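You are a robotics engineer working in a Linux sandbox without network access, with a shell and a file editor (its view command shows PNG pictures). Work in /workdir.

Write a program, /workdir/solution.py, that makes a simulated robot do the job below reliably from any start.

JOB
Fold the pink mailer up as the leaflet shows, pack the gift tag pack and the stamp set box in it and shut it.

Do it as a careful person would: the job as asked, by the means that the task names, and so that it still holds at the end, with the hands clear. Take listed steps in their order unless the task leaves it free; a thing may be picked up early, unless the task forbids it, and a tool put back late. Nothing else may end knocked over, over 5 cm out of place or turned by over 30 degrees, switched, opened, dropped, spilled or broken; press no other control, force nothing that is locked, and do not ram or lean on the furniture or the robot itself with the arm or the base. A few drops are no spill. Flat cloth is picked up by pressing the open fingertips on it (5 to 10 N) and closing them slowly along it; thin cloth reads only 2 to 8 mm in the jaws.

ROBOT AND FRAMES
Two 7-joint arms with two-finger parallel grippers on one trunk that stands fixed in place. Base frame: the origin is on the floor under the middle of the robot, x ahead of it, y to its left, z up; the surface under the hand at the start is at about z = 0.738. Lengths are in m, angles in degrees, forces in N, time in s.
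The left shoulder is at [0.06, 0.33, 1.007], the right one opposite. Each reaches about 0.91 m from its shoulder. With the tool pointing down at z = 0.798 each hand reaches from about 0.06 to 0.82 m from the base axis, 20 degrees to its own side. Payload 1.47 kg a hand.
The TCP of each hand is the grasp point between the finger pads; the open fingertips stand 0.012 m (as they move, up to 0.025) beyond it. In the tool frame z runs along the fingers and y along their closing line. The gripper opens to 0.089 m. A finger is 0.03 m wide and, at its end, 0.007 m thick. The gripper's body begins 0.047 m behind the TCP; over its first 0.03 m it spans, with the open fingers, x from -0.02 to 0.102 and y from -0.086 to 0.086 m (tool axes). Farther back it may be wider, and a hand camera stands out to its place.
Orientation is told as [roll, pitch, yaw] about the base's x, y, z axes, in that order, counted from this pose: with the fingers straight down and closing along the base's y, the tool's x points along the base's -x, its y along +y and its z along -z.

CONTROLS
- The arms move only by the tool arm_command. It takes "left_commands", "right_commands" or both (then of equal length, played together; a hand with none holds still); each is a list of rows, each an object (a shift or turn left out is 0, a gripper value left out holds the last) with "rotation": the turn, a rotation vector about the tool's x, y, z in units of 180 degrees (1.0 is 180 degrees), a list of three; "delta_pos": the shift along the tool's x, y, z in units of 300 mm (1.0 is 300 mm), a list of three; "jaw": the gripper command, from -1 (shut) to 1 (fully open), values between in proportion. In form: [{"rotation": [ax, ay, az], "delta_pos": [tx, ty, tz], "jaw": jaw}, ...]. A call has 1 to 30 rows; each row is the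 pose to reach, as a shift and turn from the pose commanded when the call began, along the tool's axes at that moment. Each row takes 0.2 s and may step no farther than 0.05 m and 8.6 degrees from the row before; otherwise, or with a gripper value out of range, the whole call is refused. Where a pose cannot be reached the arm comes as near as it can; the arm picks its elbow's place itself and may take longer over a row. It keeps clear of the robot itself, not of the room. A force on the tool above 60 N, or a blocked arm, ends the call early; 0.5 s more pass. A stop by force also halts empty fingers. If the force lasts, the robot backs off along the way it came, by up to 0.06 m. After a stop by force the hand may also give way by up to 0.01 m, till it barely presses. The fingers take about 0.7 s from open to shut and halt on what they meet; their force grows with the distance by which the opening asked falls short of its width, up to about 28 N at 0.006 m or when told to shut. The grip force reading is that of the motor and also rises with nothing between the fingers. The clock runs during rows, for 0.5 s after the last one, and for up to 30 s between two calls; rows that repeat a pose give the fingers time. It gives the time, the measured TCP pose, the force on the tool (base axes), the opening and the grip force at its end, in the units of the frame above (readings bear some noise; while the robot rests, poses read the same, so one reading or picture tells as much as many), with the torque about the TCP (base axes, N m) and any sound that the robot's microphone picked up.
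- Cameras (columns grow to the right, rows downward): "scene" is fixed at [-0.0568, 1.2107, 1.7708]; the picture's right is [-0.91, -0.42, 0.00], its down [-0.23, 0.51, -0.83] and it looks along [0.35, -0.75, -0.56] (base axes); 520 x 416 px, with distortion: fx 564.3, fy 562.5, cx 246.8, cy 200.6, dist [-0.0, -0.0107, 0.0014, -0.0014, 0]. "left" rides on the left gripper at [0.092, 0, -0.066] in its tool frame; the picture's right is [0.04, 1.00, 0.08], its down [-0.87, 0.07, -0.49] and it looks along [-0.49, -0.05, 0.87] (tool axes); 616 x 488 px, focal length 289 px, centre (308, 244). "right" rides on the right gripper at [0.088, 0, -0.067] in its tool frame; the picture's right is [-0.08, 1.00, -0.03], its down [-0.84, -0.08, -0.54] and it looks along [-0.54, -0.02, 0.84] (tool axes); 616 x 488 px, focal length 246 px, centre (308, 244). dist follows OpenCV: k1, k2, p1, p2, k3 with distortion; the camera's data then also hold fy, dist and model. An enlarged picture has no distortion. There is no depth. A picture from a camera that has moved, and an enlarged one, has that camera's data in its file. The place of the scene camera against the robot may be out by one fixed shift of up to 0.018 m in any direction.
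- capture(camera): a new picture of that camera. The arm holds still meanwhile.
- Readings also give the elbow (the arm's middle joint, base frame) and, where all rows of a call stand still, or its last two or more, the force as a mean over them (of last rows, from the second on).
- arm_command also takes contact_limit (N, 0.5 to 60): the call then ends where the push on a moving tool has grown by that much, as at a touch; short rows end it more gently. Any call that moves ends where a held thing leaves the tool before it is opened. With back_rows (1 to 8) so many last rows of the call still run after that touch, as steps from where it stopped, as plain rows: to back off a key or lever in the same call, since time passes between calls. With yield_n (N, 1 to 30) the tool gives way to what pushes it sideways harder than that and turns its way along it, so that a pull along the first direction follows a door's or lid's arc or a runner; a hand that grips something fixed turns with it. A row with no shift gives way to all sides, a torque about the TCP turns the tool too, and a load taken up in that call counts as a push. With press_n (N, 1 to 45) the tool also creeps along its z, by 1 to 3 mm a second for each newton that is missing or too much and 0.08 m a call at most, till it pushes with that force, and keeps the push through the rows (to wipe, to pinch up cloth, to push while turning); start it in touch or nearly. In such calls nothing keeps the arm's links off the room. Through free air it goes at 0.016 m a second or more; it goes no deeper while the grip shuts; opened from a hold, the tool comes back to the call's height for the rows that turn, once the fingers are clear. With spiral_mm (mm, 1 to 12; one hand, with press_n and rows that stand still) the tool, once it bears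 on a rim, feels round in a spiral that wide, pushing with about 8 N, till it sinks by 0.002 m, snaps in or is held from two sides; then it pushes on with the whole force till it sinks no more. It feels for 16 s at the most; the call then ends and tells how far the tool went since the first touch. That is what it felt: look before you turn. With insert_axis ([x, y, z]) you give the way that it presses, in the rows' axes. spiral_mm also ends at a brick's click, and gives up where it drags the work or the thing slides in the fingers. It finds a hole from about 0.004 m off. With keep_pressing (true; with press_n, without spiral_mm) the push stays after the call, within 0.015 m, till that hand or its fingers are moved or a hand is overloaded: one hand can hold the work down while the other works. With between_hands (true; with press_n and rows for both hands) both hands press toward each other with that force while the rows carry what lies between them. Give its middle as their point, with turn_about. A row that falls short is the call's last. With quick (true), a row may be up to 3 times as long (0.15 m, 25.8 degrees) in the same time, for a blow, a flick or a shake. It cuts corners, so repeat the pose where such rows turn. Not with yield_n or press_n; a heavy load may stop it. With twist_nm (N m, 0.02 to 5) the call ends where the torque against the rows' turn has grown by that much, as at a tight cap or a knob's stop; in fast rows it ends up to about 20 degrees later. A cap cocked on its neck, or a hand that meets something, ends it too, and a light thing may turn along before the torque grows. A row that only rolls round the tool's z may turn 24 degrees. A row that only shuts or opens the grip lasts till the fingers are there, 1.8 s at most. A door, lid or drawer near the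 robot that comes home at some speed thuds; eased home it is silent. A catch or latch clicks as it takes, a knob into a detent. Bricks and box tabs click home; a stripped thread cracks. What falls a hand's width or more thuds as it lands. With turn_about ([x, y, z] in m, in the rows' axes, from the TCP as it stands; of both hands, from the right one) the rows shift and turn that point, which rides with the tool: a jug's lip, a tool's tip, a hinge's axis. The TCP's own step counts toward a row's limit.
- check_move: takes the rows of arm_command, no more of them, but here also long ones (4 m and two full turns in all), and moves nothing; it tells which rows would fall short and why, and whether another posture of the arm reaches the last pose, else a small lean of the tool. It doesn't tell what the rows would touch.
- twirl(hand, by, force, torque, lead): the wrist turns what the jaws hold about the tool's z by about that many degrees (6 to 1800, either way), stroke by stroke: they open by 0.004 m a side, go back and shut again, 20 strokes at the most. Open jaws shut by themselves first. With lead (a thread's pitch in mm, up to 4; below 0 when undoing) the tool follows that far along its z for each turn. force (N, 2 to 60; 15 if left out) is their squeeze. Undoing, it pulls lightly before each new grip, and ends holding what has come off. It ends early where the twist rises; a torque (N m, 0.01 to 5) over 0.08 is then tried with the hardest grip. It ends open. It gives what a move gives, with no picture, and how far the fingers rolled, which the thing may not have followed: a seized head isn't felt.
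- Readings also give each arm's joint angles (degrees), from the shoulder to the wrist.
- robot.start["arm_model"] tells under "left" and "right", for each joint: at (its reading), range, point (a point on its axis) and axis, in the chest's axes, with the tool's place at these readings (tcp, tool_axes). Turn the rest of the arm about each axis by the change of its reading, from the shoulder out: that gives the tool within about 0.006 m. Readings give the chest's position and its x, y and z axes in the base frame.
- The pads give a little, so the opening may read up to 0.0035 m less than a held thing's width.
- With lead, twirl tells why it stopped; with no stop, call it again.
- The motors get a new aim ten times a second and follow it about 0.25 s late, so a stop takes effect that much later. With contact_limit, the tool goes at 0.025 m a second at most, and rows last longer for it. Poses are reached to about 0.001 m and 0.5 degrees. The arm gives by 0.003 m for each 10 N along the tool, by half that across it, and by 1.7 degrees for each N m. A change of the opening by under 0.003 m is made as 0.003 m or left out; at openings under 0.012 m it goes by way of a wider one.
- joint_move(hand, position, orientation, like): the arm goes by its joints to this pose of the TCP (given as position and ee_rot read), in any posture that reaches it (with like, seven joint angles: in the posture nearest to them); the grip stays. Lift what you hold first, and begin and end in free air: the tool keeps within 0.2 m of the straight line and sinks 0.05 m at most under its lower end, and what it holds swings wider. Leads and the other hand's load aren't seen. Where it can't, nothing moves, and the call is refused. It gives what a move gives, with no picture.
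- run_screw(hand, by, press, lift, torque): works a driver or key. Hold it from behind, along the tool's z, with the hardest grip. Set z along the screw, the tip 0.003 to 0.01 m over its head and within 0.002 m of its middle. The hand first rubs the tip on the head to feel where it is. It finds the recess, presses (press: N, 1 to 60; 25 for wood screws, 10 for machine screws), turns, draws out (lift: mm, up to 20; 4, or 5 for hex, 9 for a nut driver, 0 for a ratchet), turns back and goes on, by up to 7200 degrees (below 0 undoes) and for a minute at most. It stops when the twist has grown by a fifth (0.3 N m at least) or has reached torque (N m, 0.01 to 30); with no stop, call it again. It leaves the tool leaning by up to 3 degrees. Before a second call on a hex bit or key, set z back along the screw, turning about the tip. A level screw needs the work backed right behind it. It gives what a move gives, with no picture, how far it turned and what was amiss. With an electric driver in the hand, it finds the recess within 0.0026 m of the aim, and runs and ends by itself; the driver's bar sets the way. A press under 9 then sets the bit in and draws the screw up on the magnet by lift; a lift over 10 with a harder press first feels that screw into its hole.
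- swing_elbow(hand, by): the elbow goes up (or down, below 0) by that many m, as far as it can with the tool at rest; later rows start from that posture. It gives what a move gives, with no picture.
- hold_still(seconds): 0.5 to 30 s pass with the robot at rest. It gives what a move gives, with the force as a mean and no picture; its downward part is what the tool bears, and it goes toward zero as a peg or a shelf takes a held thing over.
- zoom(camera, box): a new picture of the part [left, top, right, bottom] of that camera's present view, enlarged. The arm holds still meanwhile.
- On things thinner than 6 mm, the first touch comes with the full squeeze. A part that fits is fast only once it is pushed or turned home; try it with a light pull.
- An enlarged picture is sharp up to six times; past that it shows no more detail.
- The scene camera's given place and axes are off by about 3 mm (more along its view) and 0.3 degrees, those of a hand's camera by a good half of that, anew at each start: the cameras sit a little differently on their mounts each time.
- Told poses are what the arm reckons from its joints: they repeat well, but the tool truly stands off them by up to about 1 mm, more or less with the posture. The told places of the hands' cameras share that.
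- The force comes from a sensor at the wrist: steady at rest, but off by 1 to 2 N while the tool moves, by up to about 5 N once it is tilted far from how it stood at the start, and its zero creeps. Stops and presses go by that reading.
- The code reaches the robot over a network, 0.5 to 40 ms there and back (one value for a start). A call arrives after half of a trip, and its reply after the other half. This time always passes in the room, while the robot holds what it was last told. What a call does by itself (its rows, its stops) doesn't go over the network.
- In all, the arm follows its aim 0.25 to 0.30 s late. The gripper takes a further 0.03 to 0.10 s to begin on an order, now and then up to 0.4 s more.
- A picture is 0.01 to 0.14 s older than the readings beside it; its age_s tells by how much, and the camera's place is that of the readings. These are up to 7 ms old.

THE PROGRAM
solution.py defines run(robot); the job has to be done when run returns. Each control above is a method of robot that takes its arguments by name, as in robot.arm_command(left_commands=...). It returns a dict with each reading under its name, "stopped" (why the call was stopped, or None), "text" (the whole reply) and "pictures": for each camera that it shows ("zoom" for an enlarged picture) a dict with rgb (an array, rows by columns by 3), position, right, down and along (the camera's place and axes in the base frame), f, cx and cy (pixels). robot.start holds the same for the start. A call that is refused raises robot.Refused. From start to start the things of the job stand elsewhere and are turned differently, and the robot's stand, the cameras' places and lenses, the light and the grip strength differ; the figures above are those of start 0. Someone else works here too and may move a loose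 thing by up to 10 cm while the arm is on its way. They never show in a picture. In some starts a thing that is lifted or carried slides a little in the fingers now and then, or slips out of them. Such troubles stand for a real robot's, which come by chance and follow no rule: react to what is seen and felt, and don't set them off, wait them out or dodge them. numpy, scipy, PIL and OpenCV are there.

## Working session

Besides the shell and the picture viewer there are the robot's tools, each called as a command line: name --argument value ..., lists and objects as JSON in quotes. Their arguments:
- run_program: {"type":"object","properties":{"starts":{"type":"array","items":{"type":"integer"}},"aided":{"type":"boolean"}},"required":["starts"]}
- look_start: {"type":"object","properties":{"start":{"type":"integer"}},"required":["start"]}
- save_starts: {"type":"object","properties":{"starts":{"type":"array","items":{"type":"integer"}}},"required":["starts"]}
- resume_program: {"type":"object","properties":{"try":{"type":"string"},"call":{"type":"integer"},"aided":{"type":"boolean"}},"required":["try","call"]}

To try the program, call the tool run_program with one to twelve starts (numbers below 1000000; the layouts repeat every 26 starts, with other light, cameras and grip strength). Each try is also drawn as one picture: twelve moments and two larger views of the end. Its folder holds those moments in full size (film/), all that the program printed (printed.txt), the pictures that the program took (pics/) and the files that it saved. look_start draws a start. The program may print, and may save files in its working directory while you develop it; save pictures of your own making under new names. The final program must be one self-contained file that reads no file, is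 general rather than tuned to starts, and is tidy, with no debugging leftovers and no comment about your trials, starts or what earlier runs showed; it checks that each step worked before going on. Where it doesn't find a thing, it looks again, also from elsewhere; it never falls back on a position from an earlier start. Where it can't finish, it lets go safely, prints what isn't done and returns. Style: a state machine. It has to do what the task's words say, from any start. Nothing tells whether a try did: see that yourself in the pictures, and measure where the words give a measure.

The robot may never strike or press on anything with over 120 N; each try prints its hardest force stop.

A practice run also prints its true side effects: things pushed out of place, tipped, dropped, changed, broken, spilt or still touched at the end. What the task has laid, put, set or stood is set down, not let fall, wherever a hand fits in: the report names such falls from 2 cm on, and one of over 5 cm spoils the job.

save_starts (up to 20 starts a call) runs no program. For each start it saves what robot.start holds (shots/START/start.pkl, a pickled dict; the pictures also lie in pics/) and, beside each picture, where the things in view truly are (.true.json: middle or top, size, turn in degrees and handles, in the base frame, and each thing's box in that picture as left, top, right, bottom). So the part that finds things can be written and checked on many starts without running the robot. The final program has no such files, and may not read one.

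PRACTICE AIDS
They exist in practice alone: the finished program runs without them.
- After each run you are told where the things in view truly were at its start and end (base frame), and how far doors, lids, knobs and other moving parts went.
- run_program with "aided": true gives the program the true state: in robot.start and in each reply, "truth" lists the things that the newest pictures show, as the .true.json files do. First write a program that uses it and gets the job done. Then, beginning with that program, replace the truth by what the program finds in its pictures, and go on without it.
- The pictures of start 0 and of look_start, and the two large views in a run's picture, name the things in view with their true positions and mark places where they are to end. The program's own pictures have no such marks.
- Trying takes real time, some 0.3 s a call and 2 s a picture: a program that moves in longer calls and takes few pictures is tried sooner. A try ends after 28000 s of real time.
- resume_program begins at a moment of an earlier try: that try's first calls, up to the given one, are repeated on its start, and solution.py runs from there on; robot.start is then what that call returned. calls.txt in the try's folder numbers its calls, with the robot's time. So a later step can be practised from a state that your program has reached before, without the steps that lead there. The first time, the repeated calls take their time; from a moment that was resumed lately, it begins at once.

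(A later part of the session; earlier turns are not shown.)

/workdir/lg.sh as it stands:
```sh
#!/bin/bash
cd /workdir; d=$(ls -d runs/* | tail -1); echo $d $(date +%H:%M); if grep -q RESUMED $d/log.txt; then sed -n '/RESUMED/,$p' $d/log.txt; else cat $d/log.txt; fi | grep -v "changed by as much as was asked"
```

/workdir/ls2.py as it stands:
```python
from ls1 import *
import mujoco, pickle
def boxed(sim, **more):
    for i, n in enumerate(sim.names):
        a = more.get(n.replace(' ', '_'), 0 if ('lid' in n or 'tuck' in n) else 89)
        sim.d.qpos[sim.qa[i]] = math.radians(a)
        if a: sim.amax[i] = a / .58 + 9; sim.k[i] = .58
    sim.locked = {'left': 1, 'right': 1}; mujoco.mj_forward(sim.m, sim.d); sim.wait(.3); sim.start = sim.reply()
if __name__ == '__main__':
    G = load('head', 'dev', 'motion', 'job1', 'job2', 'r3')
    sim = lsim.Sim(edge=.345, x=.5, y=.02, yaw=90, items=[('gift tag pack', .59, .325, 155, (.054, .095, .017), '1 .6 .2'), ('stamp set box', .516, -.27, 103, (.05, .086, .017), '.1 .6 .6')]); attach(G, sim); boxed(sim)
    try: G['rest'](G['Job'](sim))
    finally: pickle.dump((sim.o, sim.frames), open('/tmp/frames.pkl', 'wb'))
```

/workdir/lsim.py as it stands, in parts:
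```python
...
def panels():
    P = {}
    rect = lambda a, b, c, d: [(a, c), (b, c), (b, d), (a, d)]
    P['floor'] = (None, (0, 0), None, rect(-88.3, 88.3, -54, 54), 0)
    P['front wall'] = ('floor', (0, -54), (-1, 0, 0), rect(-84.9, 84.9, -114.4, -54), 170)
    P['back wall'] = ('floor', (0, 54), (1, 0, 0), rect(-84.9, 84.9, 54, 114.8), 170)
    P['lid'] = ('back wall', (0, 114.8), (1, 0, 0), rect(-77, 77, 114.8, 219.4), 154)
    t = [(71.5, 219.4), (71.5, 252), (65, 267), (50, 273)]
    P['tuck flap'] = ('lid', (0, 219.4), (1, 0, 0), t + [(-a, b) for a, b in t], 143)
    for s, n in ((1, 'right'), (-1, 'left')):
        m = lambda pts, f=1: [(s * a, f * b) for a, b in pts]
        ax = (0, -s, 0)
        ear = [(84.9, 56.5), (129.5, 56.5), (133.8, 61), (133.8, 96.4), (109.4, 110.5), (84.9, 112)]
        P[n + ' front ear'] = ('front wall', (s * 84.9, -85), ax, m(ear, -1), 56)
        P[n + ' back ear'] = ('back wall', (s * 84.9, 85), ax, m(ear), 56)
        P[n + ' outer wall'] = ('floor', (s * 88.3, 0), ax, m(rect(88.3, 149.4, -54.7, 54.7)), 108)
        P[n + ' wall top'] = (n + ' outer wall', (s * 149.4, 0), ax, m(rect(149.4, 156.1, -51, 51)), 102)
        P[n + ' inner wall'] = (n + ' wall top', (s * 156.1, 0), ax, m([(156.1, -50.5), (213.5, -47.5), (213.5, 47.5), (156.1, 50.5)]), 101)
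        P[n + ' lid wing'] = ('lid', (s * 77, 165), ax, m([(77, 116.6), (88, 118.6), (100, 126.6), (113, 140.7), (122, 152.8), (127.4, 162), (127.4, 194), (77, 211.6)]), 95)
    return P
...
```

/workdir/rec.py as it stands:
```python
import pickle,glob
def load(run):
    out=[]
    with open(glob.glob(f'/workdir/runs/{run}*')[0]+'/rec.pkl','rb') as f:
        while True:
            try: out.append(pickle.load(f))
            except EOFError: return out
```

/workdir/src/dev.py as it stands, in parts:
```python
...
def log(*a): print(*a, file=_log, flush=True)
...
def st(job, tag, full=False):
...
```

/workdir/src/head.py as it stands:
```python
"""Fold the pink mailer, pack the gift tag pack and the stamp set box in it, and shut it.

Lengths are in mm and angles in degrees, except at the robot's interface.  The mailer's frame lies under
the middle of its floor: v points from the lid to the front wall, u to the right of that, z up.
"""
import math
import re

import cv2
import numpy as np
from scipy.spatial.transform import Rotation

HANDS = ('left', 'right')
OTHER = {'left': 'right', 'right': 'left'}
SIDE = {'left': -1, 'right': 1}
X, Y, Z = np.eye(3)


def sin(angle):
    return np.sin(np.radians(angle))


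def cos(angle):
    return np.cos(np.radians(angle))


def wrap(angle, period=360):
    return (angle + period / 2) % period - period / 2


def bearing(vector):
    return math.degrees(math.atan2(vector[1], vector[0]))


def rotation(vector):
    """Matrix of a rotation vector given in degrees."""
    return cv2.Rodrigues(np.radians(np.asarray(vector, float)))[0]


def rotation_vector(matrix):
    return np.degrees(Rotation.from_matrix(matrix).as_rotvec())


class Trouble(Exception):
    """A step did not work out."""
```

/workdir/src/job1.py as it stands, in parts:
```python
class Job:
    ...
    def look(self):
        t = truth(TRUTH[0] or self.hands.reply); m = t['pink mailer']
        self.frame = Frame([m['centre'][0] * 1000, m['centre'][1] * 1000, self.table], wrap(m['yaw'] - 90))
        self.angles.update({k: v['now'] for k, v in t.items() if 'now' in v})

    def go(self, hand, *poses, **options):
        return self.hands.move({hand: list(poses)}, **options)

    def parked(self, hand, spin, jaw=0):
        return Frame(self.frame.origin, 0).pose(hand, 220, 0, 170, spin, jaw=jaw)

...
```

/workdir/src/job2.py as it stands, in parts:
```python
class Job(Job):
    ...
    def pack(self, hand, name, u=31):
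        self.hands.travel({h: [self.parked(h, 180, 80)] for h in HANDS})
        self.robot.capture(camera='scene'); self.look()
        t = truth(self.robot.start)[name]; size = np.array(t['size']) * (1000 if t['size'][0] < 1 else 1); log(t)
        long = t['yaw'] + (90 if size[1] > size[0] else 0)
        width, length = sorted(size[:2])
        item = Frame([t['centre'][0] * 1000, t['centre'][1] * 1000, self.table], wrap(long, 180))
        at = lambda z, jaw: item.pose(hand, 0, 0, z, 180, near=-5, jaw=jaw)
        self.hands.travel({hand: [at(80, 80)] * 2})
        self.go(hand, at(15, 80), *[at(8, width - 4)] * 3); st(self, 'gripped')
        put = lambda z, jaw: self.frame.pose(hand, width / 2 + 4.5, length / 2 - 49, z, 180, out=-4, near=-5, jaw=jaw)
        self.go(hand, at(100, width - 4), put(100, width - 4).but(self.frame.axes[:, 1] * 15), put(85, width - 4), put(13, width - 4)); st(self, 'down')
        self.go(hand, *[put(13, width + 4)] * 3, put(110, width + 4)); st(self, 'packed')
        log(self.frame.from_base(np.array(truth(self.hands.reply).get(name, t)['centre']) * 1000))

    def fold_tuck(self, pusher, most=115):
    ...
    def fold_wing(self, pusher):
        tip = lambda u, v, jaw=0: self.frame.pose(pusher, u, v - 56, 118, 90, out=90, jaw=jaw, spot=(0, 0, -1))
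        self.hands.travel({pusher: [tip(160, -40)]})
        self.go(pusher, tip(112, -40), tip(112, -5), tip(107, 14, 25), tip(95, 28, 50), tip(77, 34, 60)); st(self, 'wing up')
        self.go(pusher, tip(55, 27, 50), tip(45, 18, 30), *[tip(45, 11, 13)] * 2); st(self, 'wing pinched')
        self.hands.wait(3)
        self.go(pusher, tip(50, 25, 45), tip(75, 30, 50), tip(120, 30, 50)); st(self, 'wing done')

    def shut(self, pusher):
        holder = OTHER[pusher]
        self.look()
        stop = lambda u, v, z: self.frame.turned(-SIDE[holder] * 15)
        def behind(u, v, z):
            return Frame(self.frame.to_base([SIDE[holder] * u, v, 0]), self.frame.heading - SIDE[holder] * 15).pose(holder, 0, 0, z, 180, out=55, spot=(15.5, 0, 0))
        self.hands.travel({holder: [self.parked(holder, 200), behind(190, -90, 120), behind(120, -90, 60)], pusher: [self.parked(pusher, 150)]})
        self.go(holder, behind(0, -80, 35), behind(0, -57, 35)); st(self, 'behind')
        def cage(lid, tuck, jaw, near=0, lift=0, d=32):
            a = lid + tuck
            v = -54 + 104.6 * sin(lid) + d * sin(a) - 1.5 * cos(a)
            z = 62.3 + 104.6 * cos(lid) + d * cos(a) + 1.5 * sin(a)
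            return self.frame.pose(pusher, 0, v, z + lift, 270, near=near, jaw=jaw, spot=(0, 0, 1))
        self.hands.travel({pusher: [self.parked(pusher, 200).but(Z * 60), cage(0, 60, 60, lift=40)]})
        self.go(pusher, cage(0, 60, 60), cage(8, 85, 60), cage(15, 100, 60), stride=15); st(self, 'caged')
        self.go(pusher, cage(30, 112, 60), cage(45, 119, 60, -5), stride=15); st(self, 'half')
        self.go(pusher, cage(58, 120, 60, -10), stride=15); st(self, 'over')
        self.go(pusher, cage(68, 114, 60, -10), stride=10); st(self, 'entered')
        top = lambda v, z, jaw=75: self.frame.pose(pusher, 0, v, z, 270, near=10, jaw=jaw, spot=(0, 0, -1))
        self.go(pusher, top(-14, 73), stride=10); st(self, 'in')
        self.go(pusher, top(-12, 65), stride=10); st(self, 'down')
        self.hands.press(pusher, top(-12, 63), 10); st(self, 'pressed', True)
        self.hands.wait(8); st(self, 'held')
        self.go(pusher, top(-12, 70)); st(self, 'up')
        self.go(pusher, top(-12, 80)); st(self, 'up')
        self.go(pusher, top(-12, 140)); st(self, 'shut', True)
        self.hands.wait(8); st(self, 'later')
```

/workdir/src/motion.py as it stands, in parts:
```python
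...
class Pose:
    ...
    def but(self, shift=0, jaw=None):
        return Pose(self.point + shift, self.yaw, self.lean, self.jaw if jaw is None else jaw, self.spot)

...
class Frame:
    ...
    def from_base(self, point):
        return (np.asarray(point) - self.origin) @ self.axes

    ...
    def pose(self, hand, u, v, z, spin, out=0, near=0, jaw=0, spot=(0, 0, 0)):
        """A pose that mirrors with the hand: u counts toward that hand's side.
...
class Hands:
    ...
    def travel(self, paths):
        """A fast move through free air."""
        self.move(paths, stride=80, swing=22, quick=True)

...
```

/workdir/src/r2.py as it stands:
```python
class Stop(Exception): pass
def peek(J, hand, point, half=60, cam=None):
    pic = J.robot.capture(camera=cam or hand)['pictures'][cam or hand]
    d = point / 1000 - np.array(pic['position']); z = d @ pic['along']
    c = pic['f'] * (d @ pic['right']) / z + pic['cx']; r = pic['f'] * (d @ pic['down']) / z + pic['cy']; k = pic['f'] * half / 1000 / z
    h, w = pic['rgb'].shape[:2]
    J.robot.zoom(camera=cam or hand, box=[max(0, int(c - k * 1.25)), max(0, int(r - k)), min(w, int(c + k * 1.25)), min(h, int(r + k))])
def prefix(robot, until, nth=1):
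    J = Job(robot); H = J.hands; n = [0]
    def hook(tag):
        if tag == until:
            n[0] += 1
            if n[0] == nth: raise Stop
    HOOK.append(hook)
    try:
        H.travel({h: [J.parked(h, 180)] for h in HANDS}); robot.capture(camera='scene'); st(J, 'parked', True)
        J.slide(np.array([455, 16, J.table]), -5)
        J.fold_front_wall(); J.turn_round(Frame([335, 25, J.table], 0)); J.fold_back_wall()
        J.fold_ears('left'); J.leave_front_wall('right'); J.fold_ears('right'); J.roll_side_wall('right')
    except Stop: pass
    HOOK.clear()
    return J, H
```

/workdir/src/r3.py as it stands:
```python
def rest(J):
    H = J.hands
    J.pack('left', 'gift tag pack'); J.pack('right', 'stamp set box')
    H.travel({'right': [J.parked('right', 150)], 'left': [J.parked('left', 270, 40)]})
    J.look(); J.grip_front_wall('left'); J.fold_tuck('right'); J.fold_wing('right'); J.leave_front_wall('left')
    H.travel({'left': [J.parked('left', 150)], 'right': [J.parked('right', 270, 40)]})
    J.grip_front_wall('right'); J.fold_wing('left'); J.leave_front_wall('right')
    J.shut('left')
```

resume_program --try "024_start7" --call 85 --aided true

```text
start 7: the program ran to its end; ended at 206 s after 31 calls; force stops 1, the hardest at 60 N; side effects: swap stamps is still touched; swap tags does not stay where it was left; picture: runs/025_start7/film.png
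truly, at the start (base frame, m): pink mailer middle [0.512, 0.016, 0.751], turned -84.0 degrees; gift tag pack middle [0.59, 0.325, 0.758], turned 155.0 degrees; pink mailer inside top [0.516, 0.016, 0.752], turned -84.0 degrees; stamp set box middle [0.516, -0.27, 0.757], turned 103.0 degrees; pink mailer right front ear middle [0.441, -0.101, 0.751], turned to -0.0 degrees (shut 90.0, open 0.0); pink mailer right inner wall middle [0.531, -0.169, 0.751], turned to 0.0 degrees (shut 90.0, open 0.0); pink mailer right wall top middle [0.528, -0.136, 0.751], turned to 0.0 degrees (shut 90.0, open 0.0); pink mailer left front ear middle [0.418, 0.115, 0.751], turned to -0.0 degrees (shut 90.0, open 0.0); pink mailer left wall top middle [0.497, 0.168, 0.751], turned to 0.0 degrees (shut 90.0, open 0.0); pink mailer left inner wall middle [0.493, 0.201, 0.751], turned to 0.0 degrees (shut 90.0, open 0.0); pink mailer right outer wall middle [0.524, -0.103, 0.751], turned to -0.0 degrees (shut 90.0, open 0.0); pink mailer left outer wall middle [0.5, 0.134, 0.751], turned to -0.0 degrees (shut 90.0, open 0.0); pink mailer left back ear middle [0.584, 0.132, 0.751], turned to 0.0 degrees (shut 90.0, open 0.0); pink mailer front wall middle [0.428, 0.007, 0.751], turned to 0.0 degrees (shut 90.0, open 0.0); pink mailer right back ear middle [0.606, -0.084, 0.751], turned to 0.0 degrees (shut 90.0, open 0.0); pink mailer back wall middle [0.596, 0.024, 0.751], turned to -0.0 degrees (shut 90.0, open 0.0)
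truly, at the end (base frame, m): pink mailer middle [0.501, 0.013, 0.751], turned 89.0 degrees; gift tag pack middle [0.495, 0.047, 0.761], turned 90.0 degrees; pink mailer inside top [0.497, 0.013, 0.752], turned 89.0 degrees; stamp set box middle [0.491, -0.012, 0.763], turned 90.0 degrees; pink mailer back wall middle [0.446, 0.014, 0.781], turned to 89.3 degrees (shut 90.0, open 0.0); pink mailer left inner wall middle [0.499, -0.068, 0.782], turned to 93.9 degrees (shut 90.0, open 0.0); pink mailer left outer wall middle [0.499, -0.075, 0.782], turned to 89.6 degrees (shut 90.0, open 0.0); pink mailer front wall middle [0.555, 0.012, 0.781], turned to 89.4 degrees (shut 90.0, open 0.0); pink mailer left back ear middle [0.468, -0.071, 0.78], turned to 89.5 degrees (shut 90.0, open 0.0); pink mailer left wall top middle [0.499, -0.072, 0.812], turned to 85.4 degrees (shut 90.0, open 0.0); pink mailer left front ear middle [0.529, -0.073, 0.78], turned to 89.5 degrees (shut 90.0, open 0.0); pink mailer lid middle [0.444, 0.014, 0.864], turned to -1.4 degrees (shut 90.0, open 0.0); pink mailer right inner wall middle [0.502, 0.095, 0.782], turned to 94.4 degrees (shut 90.0, open 0.0); pink mailer right back ear middle [0.472, 0.099, 0.78], turned to 89.5 degrees (shut 90.0, open 0.0); pink mailer right wall top middle [0.502, 0.098, 0.812], turned to 84.9 degrees (shut 90.0, open 0.0); pink mailer right outer wall middle [0.502, 0.102, 0.782], turned to 89.6 degrees (shut 90.0, open 0.0)
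truly, parts that move: pink mailer right front ear turns from 90 (shut) to 0 (open) degrees: -0 at the start, -0 to 90 on the way, 89.5 at the end; pink mailer right inner wall turns from 90 (shut) to 0 (open) degrees: 0 at the start, 0 to 108.6 on the way, 94.4 at the end; pink mailer right wall top turns from 90 (shut) to 0 (open) degrees: 0 at the start, 0 to 99.2 on the way, 84.9 at the end; pink mailer left front ear turns from 90 (shut) to 0 (open) degrees: -0 at the start, -0 to 90.1 on the way, 89.5 at the end; pink mailer left wall top turns from 90 (shut) to 0 (open) degrees: 0 at the start, 0 to 98.7 on the way, 85.4 at the end; pink mailer left inner wall turns from 90 (shut) to 0 (open) degrees: 0 at the start, 0 to 107.9 on the way, 93.9 at the end; pink mailer right outer wall turns from 90 (shut) to 0 (open) degrees: -0 at the start, -0 to 90.4 on the way, 89.6 at the end; pink mailer left outer wall turns from 90 (shut) to 0 (open) degrees: -0 at the start, -0 to 90.4 on the way, 89.6 at the end
```

```bash
cd /workdir && ./lg.sh
```

```text
runs/025_start7 05:06
=== RESUMED
#85 153s side done M(499 20 751) 0 t0 bw=88 fw=89 lbe=83 lfe=84 low=1 lwt=0 lid=1 rbe=90 rfe=90 riw=99 rlw=1 row=90 rwt=80
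#88 156s pressed L:F(-1 2 -1)e(-0 0 0) R:F(1 -4 16)e(0 0 0) M(500 21 751) 0 t0 riw=94 rwt=85
#89 157s up R:F(0 0 -0)e(2 -3 -6) M(499 20 751) 0 t0
#90 160s left R:F(0 -0 -0)e(2 -3 -6) M(499 20 751) 0 t0
#93 165s gripped R:F(1 0 2)e(-0 0 1) M(500 20 752) 0 t1
#94 167s lifted R:F(1 -1 5)e(-1 1 1) M(501 19 765) 0 t9
#96 170s lowered R:F(2 -0 5)e(-0 0 2) M(501 19 751) 0 t0 liw=7 low=23 lwt=8
#97 172s level L:F(-1 -0 2)e(-0 -0 0) R:F(2 0 4)e(0 0 1) M(501 19 751) 0 t0 lbe=90 lfe=90 liw=11 low=90 lwt=78
#98 174s down L:F(1 0 4)e(1 0 2) R:F(1 0 4)e(-1 1 1) M(501 20 751) 0 t0 liw=59 lwt=99
#99 176s g L:F(-0 1 4)e(0 0 1) R:F(1 1 4)e(-1 0 1) M(501 20 751) 0 t0 liw=109 lwt=72
#100 177s i L:F(1 -0 4)e(0 0 1) R:F(1 1 4)e(-1 0 1) M(501 20 751) 0 t0 liw=101 lwt=79
#101 180s side done R:F(0 1 3)e(-1 0 1) M(501 20 751) 0 t0 liw=100 heard: click, click
#103 182s pressed L:F(-2 -4 16)e(0 0 0) R:F(0 1 3)e(-1 0 1) M(501 20 751) 0 t0 liw=94 lwt=85
#105 185s left L:F(-0 0 -0)e(-2 -2 -5) M(502 20 751) 0 t0
{'name': 'gift tag pack', 'centre': [0.59, 0.325, 0.758], 'size': [0.05, 0.088, 0.017], 'yaw': 155.0, 'tilt': 0, 'foot_top_z': [0.749, 0.766]}
#109 191s gripped L:F(-0 0 3)e(0 1 1) L:w49.6 M(502 20 751) 0 t0
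#110 195s down L:F(-1 0 6)e(1 2 3) L:w49.6 M(504 19 751) 0 t0 bw=89
#111 197s packed M(503 14 751) 0 t0
[-27.   -5.   11.7]
{'name': 'stamp set box', 'centre': [0.516, -0.27, 0.757], 'size': [0.044, 0.076, 0.016], 'yaw': 103.0, 'tilt': 0, 'foot_top_z': [0.749, 0.765]}
#115 202s gripped M(503 14 751) 0 t0
EXC Trouble('stopped in row 17 (right hand): the force on the tool passed its limit at 60 N (the readings are from after the stop); the commanded pose is now the measured one') ['run:552', 'run:520', 'rest:483', 'pack:411', 'go:258', 'move:226']
real time 73
```

```bash
cd /workdir && ls runs/025_start7 runs/025_start7/film runs/025_start7/pics | head -40; tail -4 runs/025_start7/calls.txt | cut -c1-300; python3 - <<'E'
from rec import load
L=load('025')
for i in (110,111,116):
    r=L[i][1]; print(i, r['stopped'], r['pictures'].keys(), {k:r[k] for k in r if k.endswith(('position','ee_rot','force','moment','width')) and k[:4] in ('left','righ') and (k[0]=='l')==(i<115)})
E
```

```text
runs/025_start7:
calls.txt
film
film.png
log.txt
pics
printed.txt
rec.pkl
solution.py

runs/025_start7/film:
00_140s.png
01_148s.png
02_157s.png
03_157s.png
04_165s.png
05_174s.png
06_185s.png
07_187s.png
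08_197s.png
09_197s.png
10_198s.png
11_206s.png

runs/025_start7/pics:
137_scene.json
137_scene.png
144_scene.json
144_scene.png
113 198.2 s capture
114 199.3 s arm_command
115 202.0 s arm_command
116 206.4 s arm_command
110 None dict_keys([]) {'left_position': [0.5009, 0.0465, 0.7883], 'left_ee_rot': [-3.8, -4.6, -179.7], 'left_wrist_force': [0.1, 1.0, 6.4], 'left_moment': [0.09, -0.12, -0.02], 'left_grip_width': 0.0496, 'left_finger_force': 13.1}
111 None dict_keys([]) {'left_position': [0.4995, 0.0474, 0.8809], 'left_ee_rot': [-3.9, -4.9, -179.7], 'left_wrist_force': [0.3, 0.2, 0.3], 'left_moment': [-0.03, 0.04, 0.01], 'left_grip_width': 0.054, 'left_finger_force': 0.0}
116 stopped in row 17 (right hand): the force on the tool passed its limit at 60 N (the readings are from after the stop); the commanded pose is now the measured one dict_keys([]) {'right_position': [0.4931, -0.0106, 0.7865], 'right_ee_rot': [3.9, -5.0, -179.9], 'right_wrist_force': [0.0, -0.6, 1.3], 'right_moment': [0.1, 0.06, 0.0], 'right_grip_width': 0.0432, 'right_finger_force': 12.7}
```

View /workdir/runs/025_start7/film.png

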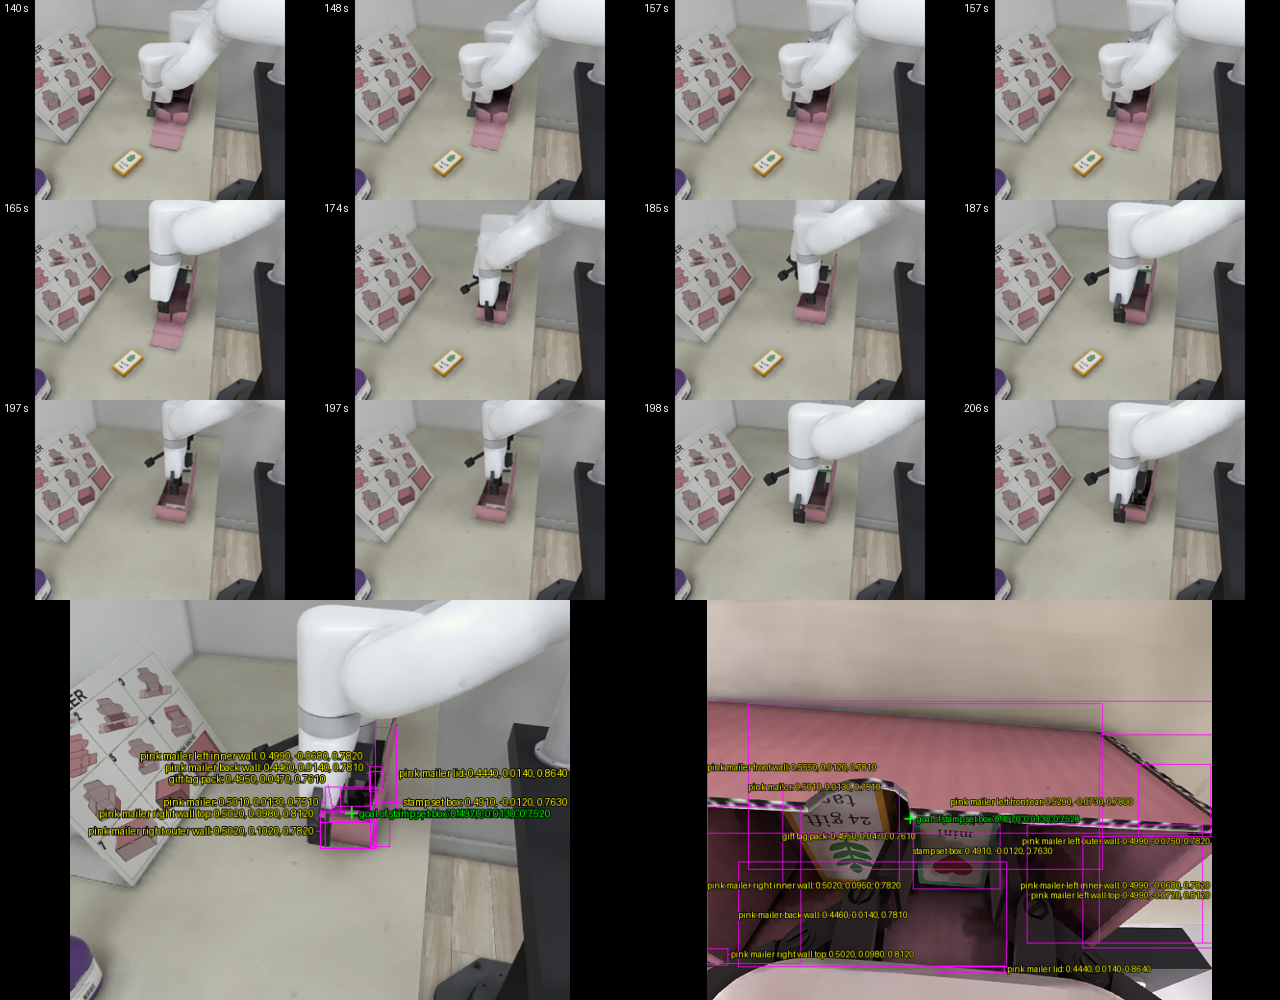

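```bash
cd /workdir
grep -v "rest(J)" src/x.py > /tmp/x1.py; cat src/xp2.py /tmp/x1.py > src/xp3.py
cat > src/x.py <<'E'
    H.travel({'right': [J.parked('right', 180)]}); J.look(); F = J.frame
    P = lambda u, v, z, out=0, near=-8, jaw=54: F.pose('left', u, v, z, 180, out=out, near=near, jaw=jaw)
    def show(tag, u):
        J.look(); b = F.from_base(J.frame.origin); st(J, tag + ' box u %.0f v %.0f -> hand u rel %.0f' % (-b[0], b[1], u + b[0]))
    J.go('left', P(0, 0, 100), P(0, 0, 30), stride=20); show('z30', 0)
    J.go('left', P(50, 0, 30), stride=6); show('z30', 50)
    J.go('left', P(10, 0, 30), P(10, 0, 20), P(55, 0, 20), stride=6); show('z20', 55)
    J.go('left', P(20, 0, 20), P(20, 0, 13), P(60, 0, 13), stride=6); show('z13', 60)
    J.go('left', P(30, 0, 13), P(30, 0, 7), P(65, 0, 7), stride=6); show('z7', 65)
    J.go('left', P(40, 0, 17, -10), P(90, 0, 17, -10), stride=6); show('z17 lean10', 90)
    J.go('left', P(55, 0, 13), P(0, 0, 13), stride=6); show('other z13', 0)
    for v in (0, -5, -10, -15):
        J.go('left', P(20, v, 13, near=-5), stride=6); show('v%d' % v, 20)
E
./mk.sh "src/head.py src/dev.py src/motion.py src/job1.py src/job2.py src/r2.py src/r3.py src/xp3.py src/x.py" 025_start7 105
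```

```text
(no output)
```

resume_program --try "025_start7" --call 105 --aided true

```text
start 7: the program ran to its end; ended at 213 s after 12 calls; force stops 0; side effects: the hand isn't clear of swap box; picture: runs/026_start7/film.png
truly, at the start (base frame, m): pink mailer middle [0.512, 0.016, 0.751], turned -84.0 degrees; gift tag pack middle [0.59, 0.325, 0.758], turned 155.0 degrees; pink mailer inside top [0.516, 0.016, 0.752], turned -84.0 degrees; stamp set box middle [0.516, -0.27, 0.757], turned 103.0 degrees; pink mailer right front ear middle [0.441, -0.101, 0.751], turned to -0.0 degrees (shut 90.0, open 0.0); pink mailer right inner wall middle [0.531, -0.169, 0.751], turned to 0.0 degrees (shut 90.0, open 0.0); pink mailer right wall top middle [0.528, -0.136, 0.751], turned to 0.0 degrees (shut 90.0, open 0.0); pink mailer left front ear middle [0.418, 0.115, 0.751], turned to -0.0 degrees (shut 90.0, open 0.0); pink mailer left wall top middle [0.497, 0.168, 0.751], turned to 0.0 degrees (shut 90.0, open 0.0); pink mailer left inner wall middle [0.493, 0.201, 0.751], turned to 0.0 degrees (shut 90.0, open 0.0); pink mailer right outer wall middle [0.524, -0.103, 0.751], turned to -0.0 degrees (shut 90.0, open 0.0); pink mailer left outer wall middle [0.5, 0.134, 0.751], turned to -0.0 degrees (shut 90.0, open 0.0); pink mailer left back ear middle [0.584, 0.132, 0.751], turned to 0.0 degrees (shut 90.0, open 0.0); pink mailer front wall middle [0.428, 0.007, 0.751], turned to 0.0 degrees (shut 90.0, open 0.0); pink mailer right back ear middle [0.606, -0.084, 0.751], turned to 0.0 degrees (shut 90.0, open 0.0); pink mailer back wall middle [0.596, 0.024, 0.751], turned to -0.0 degrees (shut 90.0, open 0.0)
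truly, at the end (base frame, m): pink mailer middle [0.495, 0.048, 0.751], turned 90.0 degrees; gift tag pack middle [0.59, 0.325, 0.758], turned 155.0 degrees; pink mailer inside top [0.491, 0.048, 0.752], turned 90.0 degrees; stamp set box middle [0.516, -0.27, 0.757], turned 103.0 degrees; pink mailer back wall middle [0.441, 0.048, 0.781], turned to 89.4 degrees (shut 90.0, open 0.0); pink mailer front wall middle [0.549, 0.048, 0.781], turned to 89.4 degrees (shut 90.0, open 0.0); pink mailer left inner wall middle [0.495, -0.034, 0.782], turned to 93.7 degrees (shut 90.0, open 0.0); pink mailer left outer wall middle [0.495, -0.041, 0.782], turned to 89.5 degrees (shut 90.0, open 0.0); pink mailer left back ear middle [0.465, -0.038, 0.78], turned to 89.5 degrees (shut 90.0, open 0.0); pink mailer left wall top middle [0.495, -0.038, 0.812], turned to 85.6 degrees (shut 90.0, open 0.0); pink mailer left front ear middle [0.526, -0.037, 0.78], turned to 89.5 degrees (shut 90.0, open 0.0); pink mailer lid middle [0.44, 0.048, 0.864], turned to 0.3 degrees (shut 90.0, open 0.0); pink mailer right back ear middle [0.464, 0.133, 0.78], turned to 89.5 degrees (shut 90.0, open 0.0); pink mailer right outer wall middle [0.495, 0.136, 0.782], turned to 89.6 degrees (shut 90.0, open 0.0); pink mailer right wall top middle [0.495, 0.133, 0.812], turned to 85.2 degrees (shut 90.0, open 0.0); pink mailer right front ear middle [0.525, 0.133, 0.78], turned to 89.5 degrees (shut 90.0, open 0.0)
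truly, parts that move: pink mailer right front ear turns from 90 (shut) to 0 (open) degrees: -0 at the start, -0 to 90 on the way, 89.5 at the end; pink mailer right inner wall turns from 90 (shut) to 0 (open) degrees: 0 at the start, 0 to 108.6 on the way, 94.1 at the end; pink mailer right wall top turns from 90 (shut) to 0 (open) degrees: 0 at the start, 0 to 99.2 on the way, 85.2 at the end; pink mailer left front ear turns from 90 (shut) to 0 (open) degrees: -0 at the start, -0 to 90 on the way, 89.5 at the end; pink mailer left wall top turns from 90 (shut) to 0 (open) degrees: 0 at the start, 0 to 85.6 on the way, 85.6 at the end; pink mailer left inner wall turns from 90 (shut) to 0 (open) degrees: 0 at the start, 0 to 99.2 on the way, 93.7 at the end; pink mailer right outer wall turns from 90 (shut) to 0 (open) degrees: -0 at the start, -0 to 90.4 on the way, 89.6 at the end; pink mailer left outer wall turns from 90 (shut) to 0 (open) degrees: -0 at the start, -0 to 90.4 on the way, 89.5 at the end
```

```bash
cd /workdir && ./lg.sh
```

```text
runs/026_start7 05:19
=== RESUMED
#105 185s left L:F(-0 0 -0)e(-2 -2 -5) M(502 20 751) 0 t0
#107 189s z30 box u -0 v 0 -> hand u rel 0 M(502 20 751) 0 t0 bw=89
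#108 192s z30 box u 11 v 1 -> hand u rel 39 M(503 31 751) 0 t0
#109 196s z20 box u 19 v 1 -> hand u rel 36 M(503 39 751) 1 t0
#110 199s z13 box u 31 v 3 -> hand u rel 29 L:F(0 0 2)e(-0 1 0) M(505 51 751) 1 t0
#111 202s z7 box u 41 v 4 -> hand u rel 24 L:F(0 0 3)e(0 1 0) M(506 61 751) 2 t0
#112 206s z17 lean10 box u 50 v 4 -> hand u rel 40 M(506 70 751) 2 t0
#113 209s other z13 box u 28 v 7 -> hand u rel -28 L:F(-1 0 1)e(0 0 -0) M(509 48 751) 0 t0
#114 211s v0 box u 28 v 7 -> hand u rel -8 M(509 48 751) 0 t0
#115 212s v-5 box u 27 v 4 -> hand u rel -7 M(506 47 751) -1 t0
#116 212s v-10 box u 27 v -2 -> hand u rel -7 M(500 47 751) 0 t0
#117 213s v-15 box u 28 v -7 -> hand u rel -8 M(495 48 751) 0 t0
real time 22
```

```bash
cd /workdir && python3 - <<'E'
from rec import load
L=load('025')
for i in (108,109,110,111,114,115,116):
    r=L[i][1]; h='left' if i<113 else 'right'
    print(i, r[h+'_position'], r[h+'_ee_rot'], r[h+'_wrist_force'], r[h+'_moment'], r[h+'_joint angles'], [{k:v for k,v in t.items() if k in('centre','yaw','tilt','foot_top_z')} for t in r['truth'] if t['name'] in ('gift tag pack' if i<113 else 'stamp set box','pink mailer')])
E
```

```text
108 [0.5909, 0.3263, 0.8433] [-0.5, -5.0, -114.7] [0.6, -0.1, 0.0] [0.01, 0.08, 0.0] [17.8, 23.1, -20.9, 109.1, 15.5, 52.9, 53.8] [{'centre': [0.502, 0.02, 0.751], 'yaw': 90.0, 'tilt': 0, 'foot_top_z': [0.749, 0.752]}, {'centre': [0.59, 0.325, 0.758], 'yaw': 155.0, 'tilt': 0, 'foot_top_z': [0.749, 0.766]}]
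109 [0.5914, 0.3266, 0.7811] [0.2, -5.1, -115.4] [0.3, 0.5, 2.9] [-0.18, 0.07, 0.0] [17.5, 29.7, -20.1, 111.1, 20.8, 44.7, 49.0] [{'centre': [0.502, 0.02, 0.751], 'yaw': 90.0, 'tilt': 0, 'foot_top_z': [0.749, 0.752]}, {'centre': [0.591, 0.325, 0.758], 'yaw': 155.0, 'tilt': 0, 'foot_top_z': [0.749, 0.766]}]
110 [0.5009, 0.0465, 0.7883] [-3.8, -4.6, -179.7] [0.1, 1.0, 6.4] [0.09, -0.12, -0.02] [36.4, 28.2, -3.7, 109.1, 1.5, 48.6, 32.1] [{'centre': [0.504, 0.019, 0.751], 'yaw': 90.0, 'tilt': 0, 'foot_top_z': [0.749, 0.752]}, {'centre': [0.5, 0.048, 0.761], 'yaw': 90.0, 'tilt': 0, 'foot_top_z': [0.752, 0.769]}]
111 [0.4995, 0.0474, 0.8809] [-3.9, -4.9, -179.7] [0.3, 0.2, 0.3] [-0.03, 0.04, 0.01] [36.3, 19.7, -3.7, 105.0, 0.7, 61.6, 32.5] [{'centre': [0.503, 0.014, 0.751], 'yaw': 90.0, 'tilt': 0, 'foot_top_z': [0.749, 0.752]}, {'centre': [0.497, 0.047, 0.761], 'yaw': 91.0, 'tilt': 0, 'foot_top_z': [0.752, 0.769]}]
114 [0.5171, -0.2699, 0.8448] [0.0, -5.0, -167.0] [0.2, 0.0, -0.4] [-0.01, 0.03, 0.01] [54.4, 17.0, -48.6, 123.0, 15.5, 51.7, -16.8] [{'centre': [0.503, 0.014, 0.751], 'yaw': 90.0, 'tilt': 0, 'foot_top_z': [0.749, 0.752]}, {'centre': [0.516, -0.27, 0.757], 'yaw': 103.0, 'tilt': 0, 'foot_top_z': [0.749, 0.765]}]
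115 [0.5181, -0.2687, 0.7813] [0.1, -5.3, -167.0] [0.2, 0.3, -0.6] [-0.04, 0.01, 0.0] [48.8, 25.6, -41.9, 124.1, 23.8, 44.2, -22.2] [{'centre': [0.503, 0.014, 0.751], 'yaw': 90.0, 'tilt': 0, 'foot_top_z': [0.749, 0.752]}, {'centre': [0.516, -0.269, 0.757], 'yaw': 103.0, 'tilt': 0, 'foot_top_z': [0.749, 0.765]}]
116 [0.4931, -0.0106, 0.7865] [3.9, -5.0, -179.9] [0.0, -0.6, 1.3] [0.1, 0.06, 0.0] [68.0, 37.0, -36.3, 103.9, 25.7, 54.5, 19.3] [{'centre': [0.501, 0.013, 0.751], 'yaw': 89.0, 'tilt': 0, 'foot_top_z': [0.749, 0.752]}, {'centre': [0.491, -0.012, 0.763], 'yaw': 90.0, 'tilt': 4, 'foot_top_z': [0.753, 0.772]}]
```

```bash
cd /workdir
python3 - <<'E'
s=open('src/job2.py').read()
i=s.index("        put = lambda z, jaw:"); j=s.index("        log(self.frame.from_base(")
s=s[:i]+"""        put = lambda z, jaw: self.frame.pose(hand, 58 - width / 2, length / 2 - 49, z, 180, out=-6, near=-9, jaw=jaw)
        self.go(hand, at(100, width - 4), put(100, width - 4).but(self.frame.axes[:, 1] * 15), put(85, width - 4), put(28, width - 4)); st(self, 'above')
        self.go(hand, put(8, width - 4), stride=3, contact_limit=4); st(self, 'down')
        here = self.hands.pose[hand].but(Z, jaw=width + 4)
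        self.go(hand, *[here] * 3, put(110, width + 4)); st(self, 'packed')
"""+s[j:]
open('src/job2.py','w').write(s)
E
echo "    rest(J)" > src/x.py
./mk.sh "src/head.py src/dev.py src/motion.py src/job1.py src/job2.py src/r2.py src/r3.py src/xp3.py src/x.py" 025_start7 105
```

```text
(no output)
```

resume_program --try "025_start7" --call 105 --aided true

```text
start 7: the program ran to its end; ended at 282 s after 45 calls; force stops 0; side effects: swap box lid is still touched; swap box flap is still touched; picture: runs/027_start7/film.png
truly, at the start (base frame, m): pink mailer middle [0.512, 0.016, 0.751], turned -84.0 degrees; gift tag pack middle [0.59, 0.325, 0.758], turned 155.0 degrees; pink mailer inside top [0.516, 0.016, 0.752], turned -84.0 degrees; stamp set box middle [0.516, -0.27, 0.757], turned 103.0 degrees; pink mailer right front ear middle [0.441, -0.101, 0.751], turned to -0.0 degrees (shut 90.0, open 0.0); pink mailer right inner wall middle [0.531, -0.169, 0.751], turned to 0.0 degrees (shut 90.0, open 0.0); pink mailer right wall top middle [0.528, -0.136, 0.751], turned to 0.0 degrees (shut 90.0, open 0.0); pink mailer left front ear middle [0.418, 0.115, 0.751], turned to -0.0 degrees (shut 90.0, open 0.0); pink mailer left wall top middle [0.497, 0.168, 0.751], turned to 0.0 degrees (shut 90.0, open 0.0); pink mailer left inner wall middle [0.493, 0.201, 0.751], turned to 0.0 degrees (shut 90.0, open 0.0); pink mailer right outer wall middle [0.524, -0.103, 0.751], turned to -0.0 degrees (shut 90.0, open 0.0); pink mailer left outer wall middle [0.5, 0.134, 0.751], turned to -0.0 degrees (shut 90.0, open 0.0); pink mailer left back ear middle [0.584, 0.132, 0.751], turned to 0.0 degrees (shut 90.0, open 0.0); pink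 mailer front wall middle [0.428, 0.007, 0.751], turned to 0.0 degrees (shut 90.0, open 0.0); pink mailer right back ear middle [0.606, -0.084, 0.751], turned to 0.0 degrees (shut 90.0, open 0.0); pink mailer back wall middle [0.596, 0.024, 0.751], turned to -0.0 degrees (shut 90.0, open 0.0)
truly, at the end (base frame, m): pink mailer middle [0.536, 0.015, 0.751], turned 92.0 degrees; gift tag pack middle [0.528, 0.05, 0.761], turned 92.0 degrees; pink mailer inside top [0.532, 0.015, 0.752], turned 92.0 degrees; stamp set box middle [0.525, -0.021, 0.76], turned 93.0 degrees; pink mailer lid middle [0.494, 0.014, 0.863], turned to 9.7 degrees (shut 90.0, open 0.0); pink mailer tuck flap middle [0.531, 0.015, 0.916], turned to 76.8 degrees (shut 90.0, open 0.0); pink mailer back wall middle [0.483, 0.014, 0.781], turned to 91.3 degrees (shut 90.0, open 0.0); pink mailer left lid wing middle [0.518, -0.061, 0.859], turned to 91.8 degrees (shut 90.0, open 0.0); pink mailer right lid wing middle [0.513, 0.091, 0.859], turned to 92.6 degrees (shut 90.0, open 0.0); pink mailer left wall top middle [0.539, -0.07, 0.812], turned to 85.5 degrees (shut 90.0, open 0.0); pink mailer right wall top middle [0.534, 0.101, 0.812], turned to 84.9 degrees (shut 90.0, open 0.0); pink mailer front wall middle [0.591, 0.017, 0.781], turned to 89.5 degrees (shut 90.0, open 0.0); pink mailer left back ear middle [0.509, -0.071, 0.779], turned to 89.5 degrees (shut 90.0, open 0.0); pink mailer left inner wall middle [0.539, -0.066, 0.782], turned to 93.8 degrees (shut 90.0, open 0.0); pink mailer right inner wall middle [0.534, 0.097, 0.782], turned to 94.4 degrees (shut 90.0, open 0.0); pink mailer right back ear middle [0.504, 0.1, 0.779], turned to 89.5 degrees (shut 90.0, open 0.0)
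truly, parts that move: pink mailer right front ear turns from 90 (shut) to 0 (open) degrees: -0 at the start, -0 to 89.5 on the way, 89.5 at the end; pink mailer right inner wall turns from 90 (shut) to 0 (open) degrees: 0 at the start, 0 to 94.4 on the way, 94.4 at the end; pink mailer right wall top turns from 90 (shut) to 0 (open) degrees: 0 at the start, 0 to 84.9 on the way, 84.9 at the end; pink mailer left front ear turns from 90 (shut) to 0 (open) degrees: -0 at the start, -0 to -0 on the way, -0 at the end; pink mailer left wall top turns from 90 (shut) to 0 (open) degrees: 0 at the start, 0 to 85.5 on the way, 85.5 at the end; pink mailer left inner wall turns from 90 (shut) to 0 (open) degrees: 0 at the start, 0 to 93.9 on the way, 93.8 at the end; pink mailer right outer wall turns from 90 (shut) to 0 (open) degrees: -0 at the start, -0 to 89.6 on the way, 89.6 at the end; pink mailer left outer wall turns from 90 (shut) to 0 (open) degrees: -0 at the start, -0 to 89.6 on the way, 89.6 at the end
```

```bash
cd /workdir && ./lg.sh
```

```text
runs/027_start7 05:25
=== RESUMED
#105 185s left L:F(-0 0 -0)e(-2 -2 -5) M(502 20 751) 0 t0
{'name': 'gift tag pack', 'centre': [0.59, 0.325, 0.758], 'size': [0.05, 0.088, 0.017], 'yaw': 155.0, 'tilt': 0, 'foot_top_z': [0.749, 0.766]}
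#109 191s gripped L:w49.6 M(502 20 751) 0 t0
#110 195s above M(502 20 751) 0 t0 bw=89
#112 199s packed M(503 20 751) 0 t0
[-33.   -5.   11.7]
{'name': 'stamp set box', 'centre': [0.516, -0.27, 0.757], 'size': [0.044, 0.076, 0.016], 'yaw': 103.0, 'tilt': 0, 'foot_top_z': [0.749, 0.765]}
#116 204s gripped M(503 20 751) 0 t0
#117 208s above M(503 20 751) 0 t0
#119 212s packed M(504 20 751) 0 t0
[ 36.  -10.   10.7]
#122 218s gripped M(503 20 751) 0 t0
#124 224s tuck gripped R:F(1 2 0)e(0 0 0) M(503 20 751) 0 t0 lid=-1
#125 229s tuck folded R:F(2 3 1)e(-1 -0 1) M(503 20 751) 0 t0 tf=116
#126 233s tuck free L:F(-1 -0 2)e(0 -0 0) R:F(2 1 0)e(-1 -1 0) M(503 20 751) 0 t0
#128 237s wing up L:F(-3 1 1)e(-1 -0 1) R:F(4 1 0)e(1 1 -1) M(503 21 752) 0 t2 bw=91 fw=90 lid=2 rlw=86
#129 238s wing pinched L:F(-2 -1 2)e(0 -1 1) R:F(3 2 0)e(1 0 -1) M(502 20 751) -1 t0 fw=89 lid=-0 rlw=161 tf=59
#131 244s wing done R:F(1 2 1)e(-1 -0 -0) M(503 20 751) 0 t0 bw=90 rlw=92
#132 246s left R:F(2 2 1)e(-1 -0 -0) M(503 20 751) 0 t0
#135 253s gripped M(504 19 751) 0 t0
#137 257s wing up L:F(-2 -1 0)e(-1 -0 -1) R:F(2 1 0)e(1 1 1) M(504 18 751) 0 t1 llw=88 lid=1
#138 258s wing pinched L:F(-2 0 0)e(0 0 1) R:F(2 -1 0)e(-0 1 1) M(503 18 751) 1 t0 llw=161 lid=-1
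#140 263s wing done M(504 19 751) 0 t0 llw=93
#141 265s left M(505 19 751) 1 t0
#143 270s behind R:F(1 1 0)e(1 1 -2) M(508 20 751) 1 t0 lid=1
#145 274s caged L:F(0 -0 3)e(1 0 1) R:F(1 1 1)e(1 2 -1) M(509 20 751) 1 t0 bw=91 lid=14 tf=100
#146 277s half R:F(1 1 1)e(1 2 -1) M(522 19 751) 1 t0 lid=7 tf=80
#147 278s over L:F(-1 -1 13)e(2 1 9) R:F(1 1 0)e(1 1 -1) M(528 18 751) 1 t0 lid=11 tf=84
#148 280s entered L:F(-3 -6 31)e(3 0 19) L:w66.5 R:F(1 1 1)e(0 1 -1) M(532 17 751) 1 t0 lid=14 tf=87
#149 281s in L:F(-5 -6 39)e(4 1 27) L:w82.0 M(534 17 751) 1 t0 lid=8 tf=79
EXC Trouble('the left hand fell short of its place') ['run:554', 'run:522', 'rest:490', 'shut:454', 'go:258', 'move:217']
real time 147
```

```bash
cd /workdir
python3 - <<'E'
s=open('src/job2.py').read()
i=s.index("    def shut(self, pusher):"); j=s.index("        top = lambda v, z, jaw=75")
s=s[:i]+"""    def shut(self, pusher):
        holder = OTHER[pusher]
        self.look()
        stop = lambda u, v, z: self.frame.pose(holder, u, v, z, 180, out=58, near=-4, spot=(-15.5, 0, 0))
        self.hands.travel({holder: [stop(90, 90, 130), stop(30, 80, 50)], pusher: [self.parked(pusher, 200).but(Z * 60)]})
        self.go(holder, stop(25, 57, 30)); st(self, 'stop')
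        def cage(lid, tuck, near=0, lift=0, d=30, jaw=None):
            a = lid + tuck
            v = 104.6 * sin(lid) + d * sin(a) - 1.5 * cos(a)
            z = 104.6 * cos(lid) + d * cos(a) + 1.5 * sin(a)
            jaw = jaw or (v * cos(lid) - z * sin(lid) + 1.5) / cos(lid + near)
            return self.frame.pose(pusher, 0, v - 54, z + 62.3 + lift, 270, near=near, jaw=jaw, spot=(0, 0, 1))
        self.hands.travel({pusher: [cage(0, 60, lift=40, jaw=42)] * 2})
        self.go(pusher, cage(0, 60, jaw=42), cage(3, 85, jaw=42), cage(10, 105), stride=15); st(self, 'caged')
        self.go(pusher, cage(20, 112), cage(32, 118), cage(45, 121, -5), stride=15); st(self, 'half')
        self.go(pusher, cage(58, 121, -10), stride=15); st(self, 'over')
        self.go(pusher, cage(68, 115, -12), stride=10); st(self, 'entered')
"""+s[j:]
open('src/job2.py','w').write(s)
s=open('lsim.py').read()
s=s.replace("t + [(-a, b) for a, b in t], 143)","t + [(-a, b) for a, b in t], 85)").replace("rect(-77, 77, 114.8, 219.4), 154)","rect(-77, 77, 114.8, 219.4), 170)").replace("(77, 211.6)]), 95)","(77, 211.6)]), 70)")
open('lsim.py','w').write(s)
E
python3 ls2.py | tail -n 14
./mk.sh "src/head.py src/dev.py src/motion.py src/job1.py src/job2.py src/r2.py src/r3.py src/xp3.py src/x.py" 027_start7 141
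```

```text
      ! r:riba/llw=3 l:body/tf=0
#13 47s wing pinched L:F(-3 -0 1)e(-1 -0 0) R:F(4 -0 1)e(1 0 0) M(499 22 747) -1 t0 bw=89 rlw=160
#14 51s wing done M(500 21 746) -0 t0 bw=82 rlw=90
#15 53s left M(500 20 746) -0 t0 fw=87
#16 59s gripped R:F(0 0 2)e(0 0 1) M(500 20 746) 0 t0 bw=84 fw=89
#17 62s wing up L:F(-3 -1 -0)e(-1 -0 -0) R:F(2 0 2)e(1 0 1) M(500 20 747) 0 t1 bw=91 llw=90
      ! l:ribb/rlw=4 r:body/llw=1
#18 64s wing pinched L:F(-4 -0 1)e(-1 0 0) R:F(3 -0 1)e(1 -0 0) M(499 19 746) 1 t0 bw=89 llw=160
#19 68s wing done M(500 20 746) 0 t0 bw=83 llw=90
#20 70s left M(500 20 746) 0 t0 fw=87
#21 73s stop M(500 20 746) 0 t0
      ! r:body/low=1
#22 77s caged L:F(-0 4 46)e(0 1 15) L:w37.9 R:F(3 -1 4)e(1 -0 1) M(500 20 748) 0 t2 bw=81 lid=17 tf=64
      ! r:body/low=5Traceback (most recent call last):
  File "/workdir/ls2.py", line 12, in <module>
    try: G['rest'](G['Job'](sim))
         ~~~~~~~~~^^^^^^^^^^^^^^^
  File "<string>", line 467, in rest
  File "<string>", line 448, in shut
  File "<string>", line 258, in go
  File "<string>", line 226, in move
Trouble: force limit
```

```bash
cd /workdir && python3 - <<'E'
s=open('src/job2.py').read()
s=s.replace("lift=40, jaw=42","lift=40, jaw=65").replace("cage(0, 60, jaw=42), cage(3, 85, jaw=42), cage(10, 105),","cage(-2, 60, jaw=65), cage(3, 85, jaw=65), cage(10, 105, jaw=55), cage(12, 107),")
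s=s.replace("out=58, near=-4, spot=(-15.5","out=52, near=-12, spot=(-15.5")
open('src/job2.py','w').write(s)
E
python3 ls2.py | tail -n 14
./mk.sh "src/head.py src/dev.py src/motion.py src/job1.py src/job2.py src/r2.py src/r3.py src/xp3.py src/x.py" 027_start7 141
```

```text
#21 73s stop M(500 20 746) 0 t0
#22 77s caged M(500 20 746) 0 t0 bw=91 lid=10 tf=107
#23 79s half L:F(0 1 6)e(0 0 2) M(498 20 746) 0 t0 fw=89 lid=42 tf=116
#24 80s over L:F(0 2 5)e(0 1 1) M(489 20 746) 0 t0 lid=59 tf=100
#25 80s entered L:F(-0 1 3)e(0 1 1) M(483 20 746) 0 t0 lid=71 tf=79
#26 82s in L:F(0 -2 4)e(0 -1 0) M(486 20 746) -0 t0 lid=78
#27 82s down L:F(-0 -3 14)e(-0 -2 4) R:F(0 2 -0)e(-0 1 -0) M(486 20 746) -0 t0 fw=91 lid=83 tf=74
#28 84s pressed L:F(-0 -2 10)e(0 0 0) R:F(0 3 0)e(0 1 0) M(486 20 746) -0 t0 bw=91 fw=91 lbe=90 lfe=90 liw=90 llw=90 low=90 lwt=90 lid=83 rbe=90 rfe=90 riw=90 rlw=90 row=90 rwt=90 tf=74
#29 92s held L:F(-0 -1 10)e(-0 0 -0) R:F(0 3 1)e(-0 1 0) M(486 20 746) -0 t0
#30 93s up L:F(-0 -2 3)e(-0 -0 0) M(485 20 746) -1 t0
#31 94s up L:F(-0 -1 1)e(0 0 -0) M(486 20 746) -1 t0 lid=73 tf=77
#32 94s shut M(488 20 746) -0 t0 bw=91 fw=91 lbe=90 lfe=90 liw=90 llw=90 low=90 lwt=90 lid=51 rbe=90 rfe=90 riw=90 rlw=90 row=90 rwt=90 tf=66
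      ! r:body/tf=0
#33 102s later M(488 20 746) -0 t0
```

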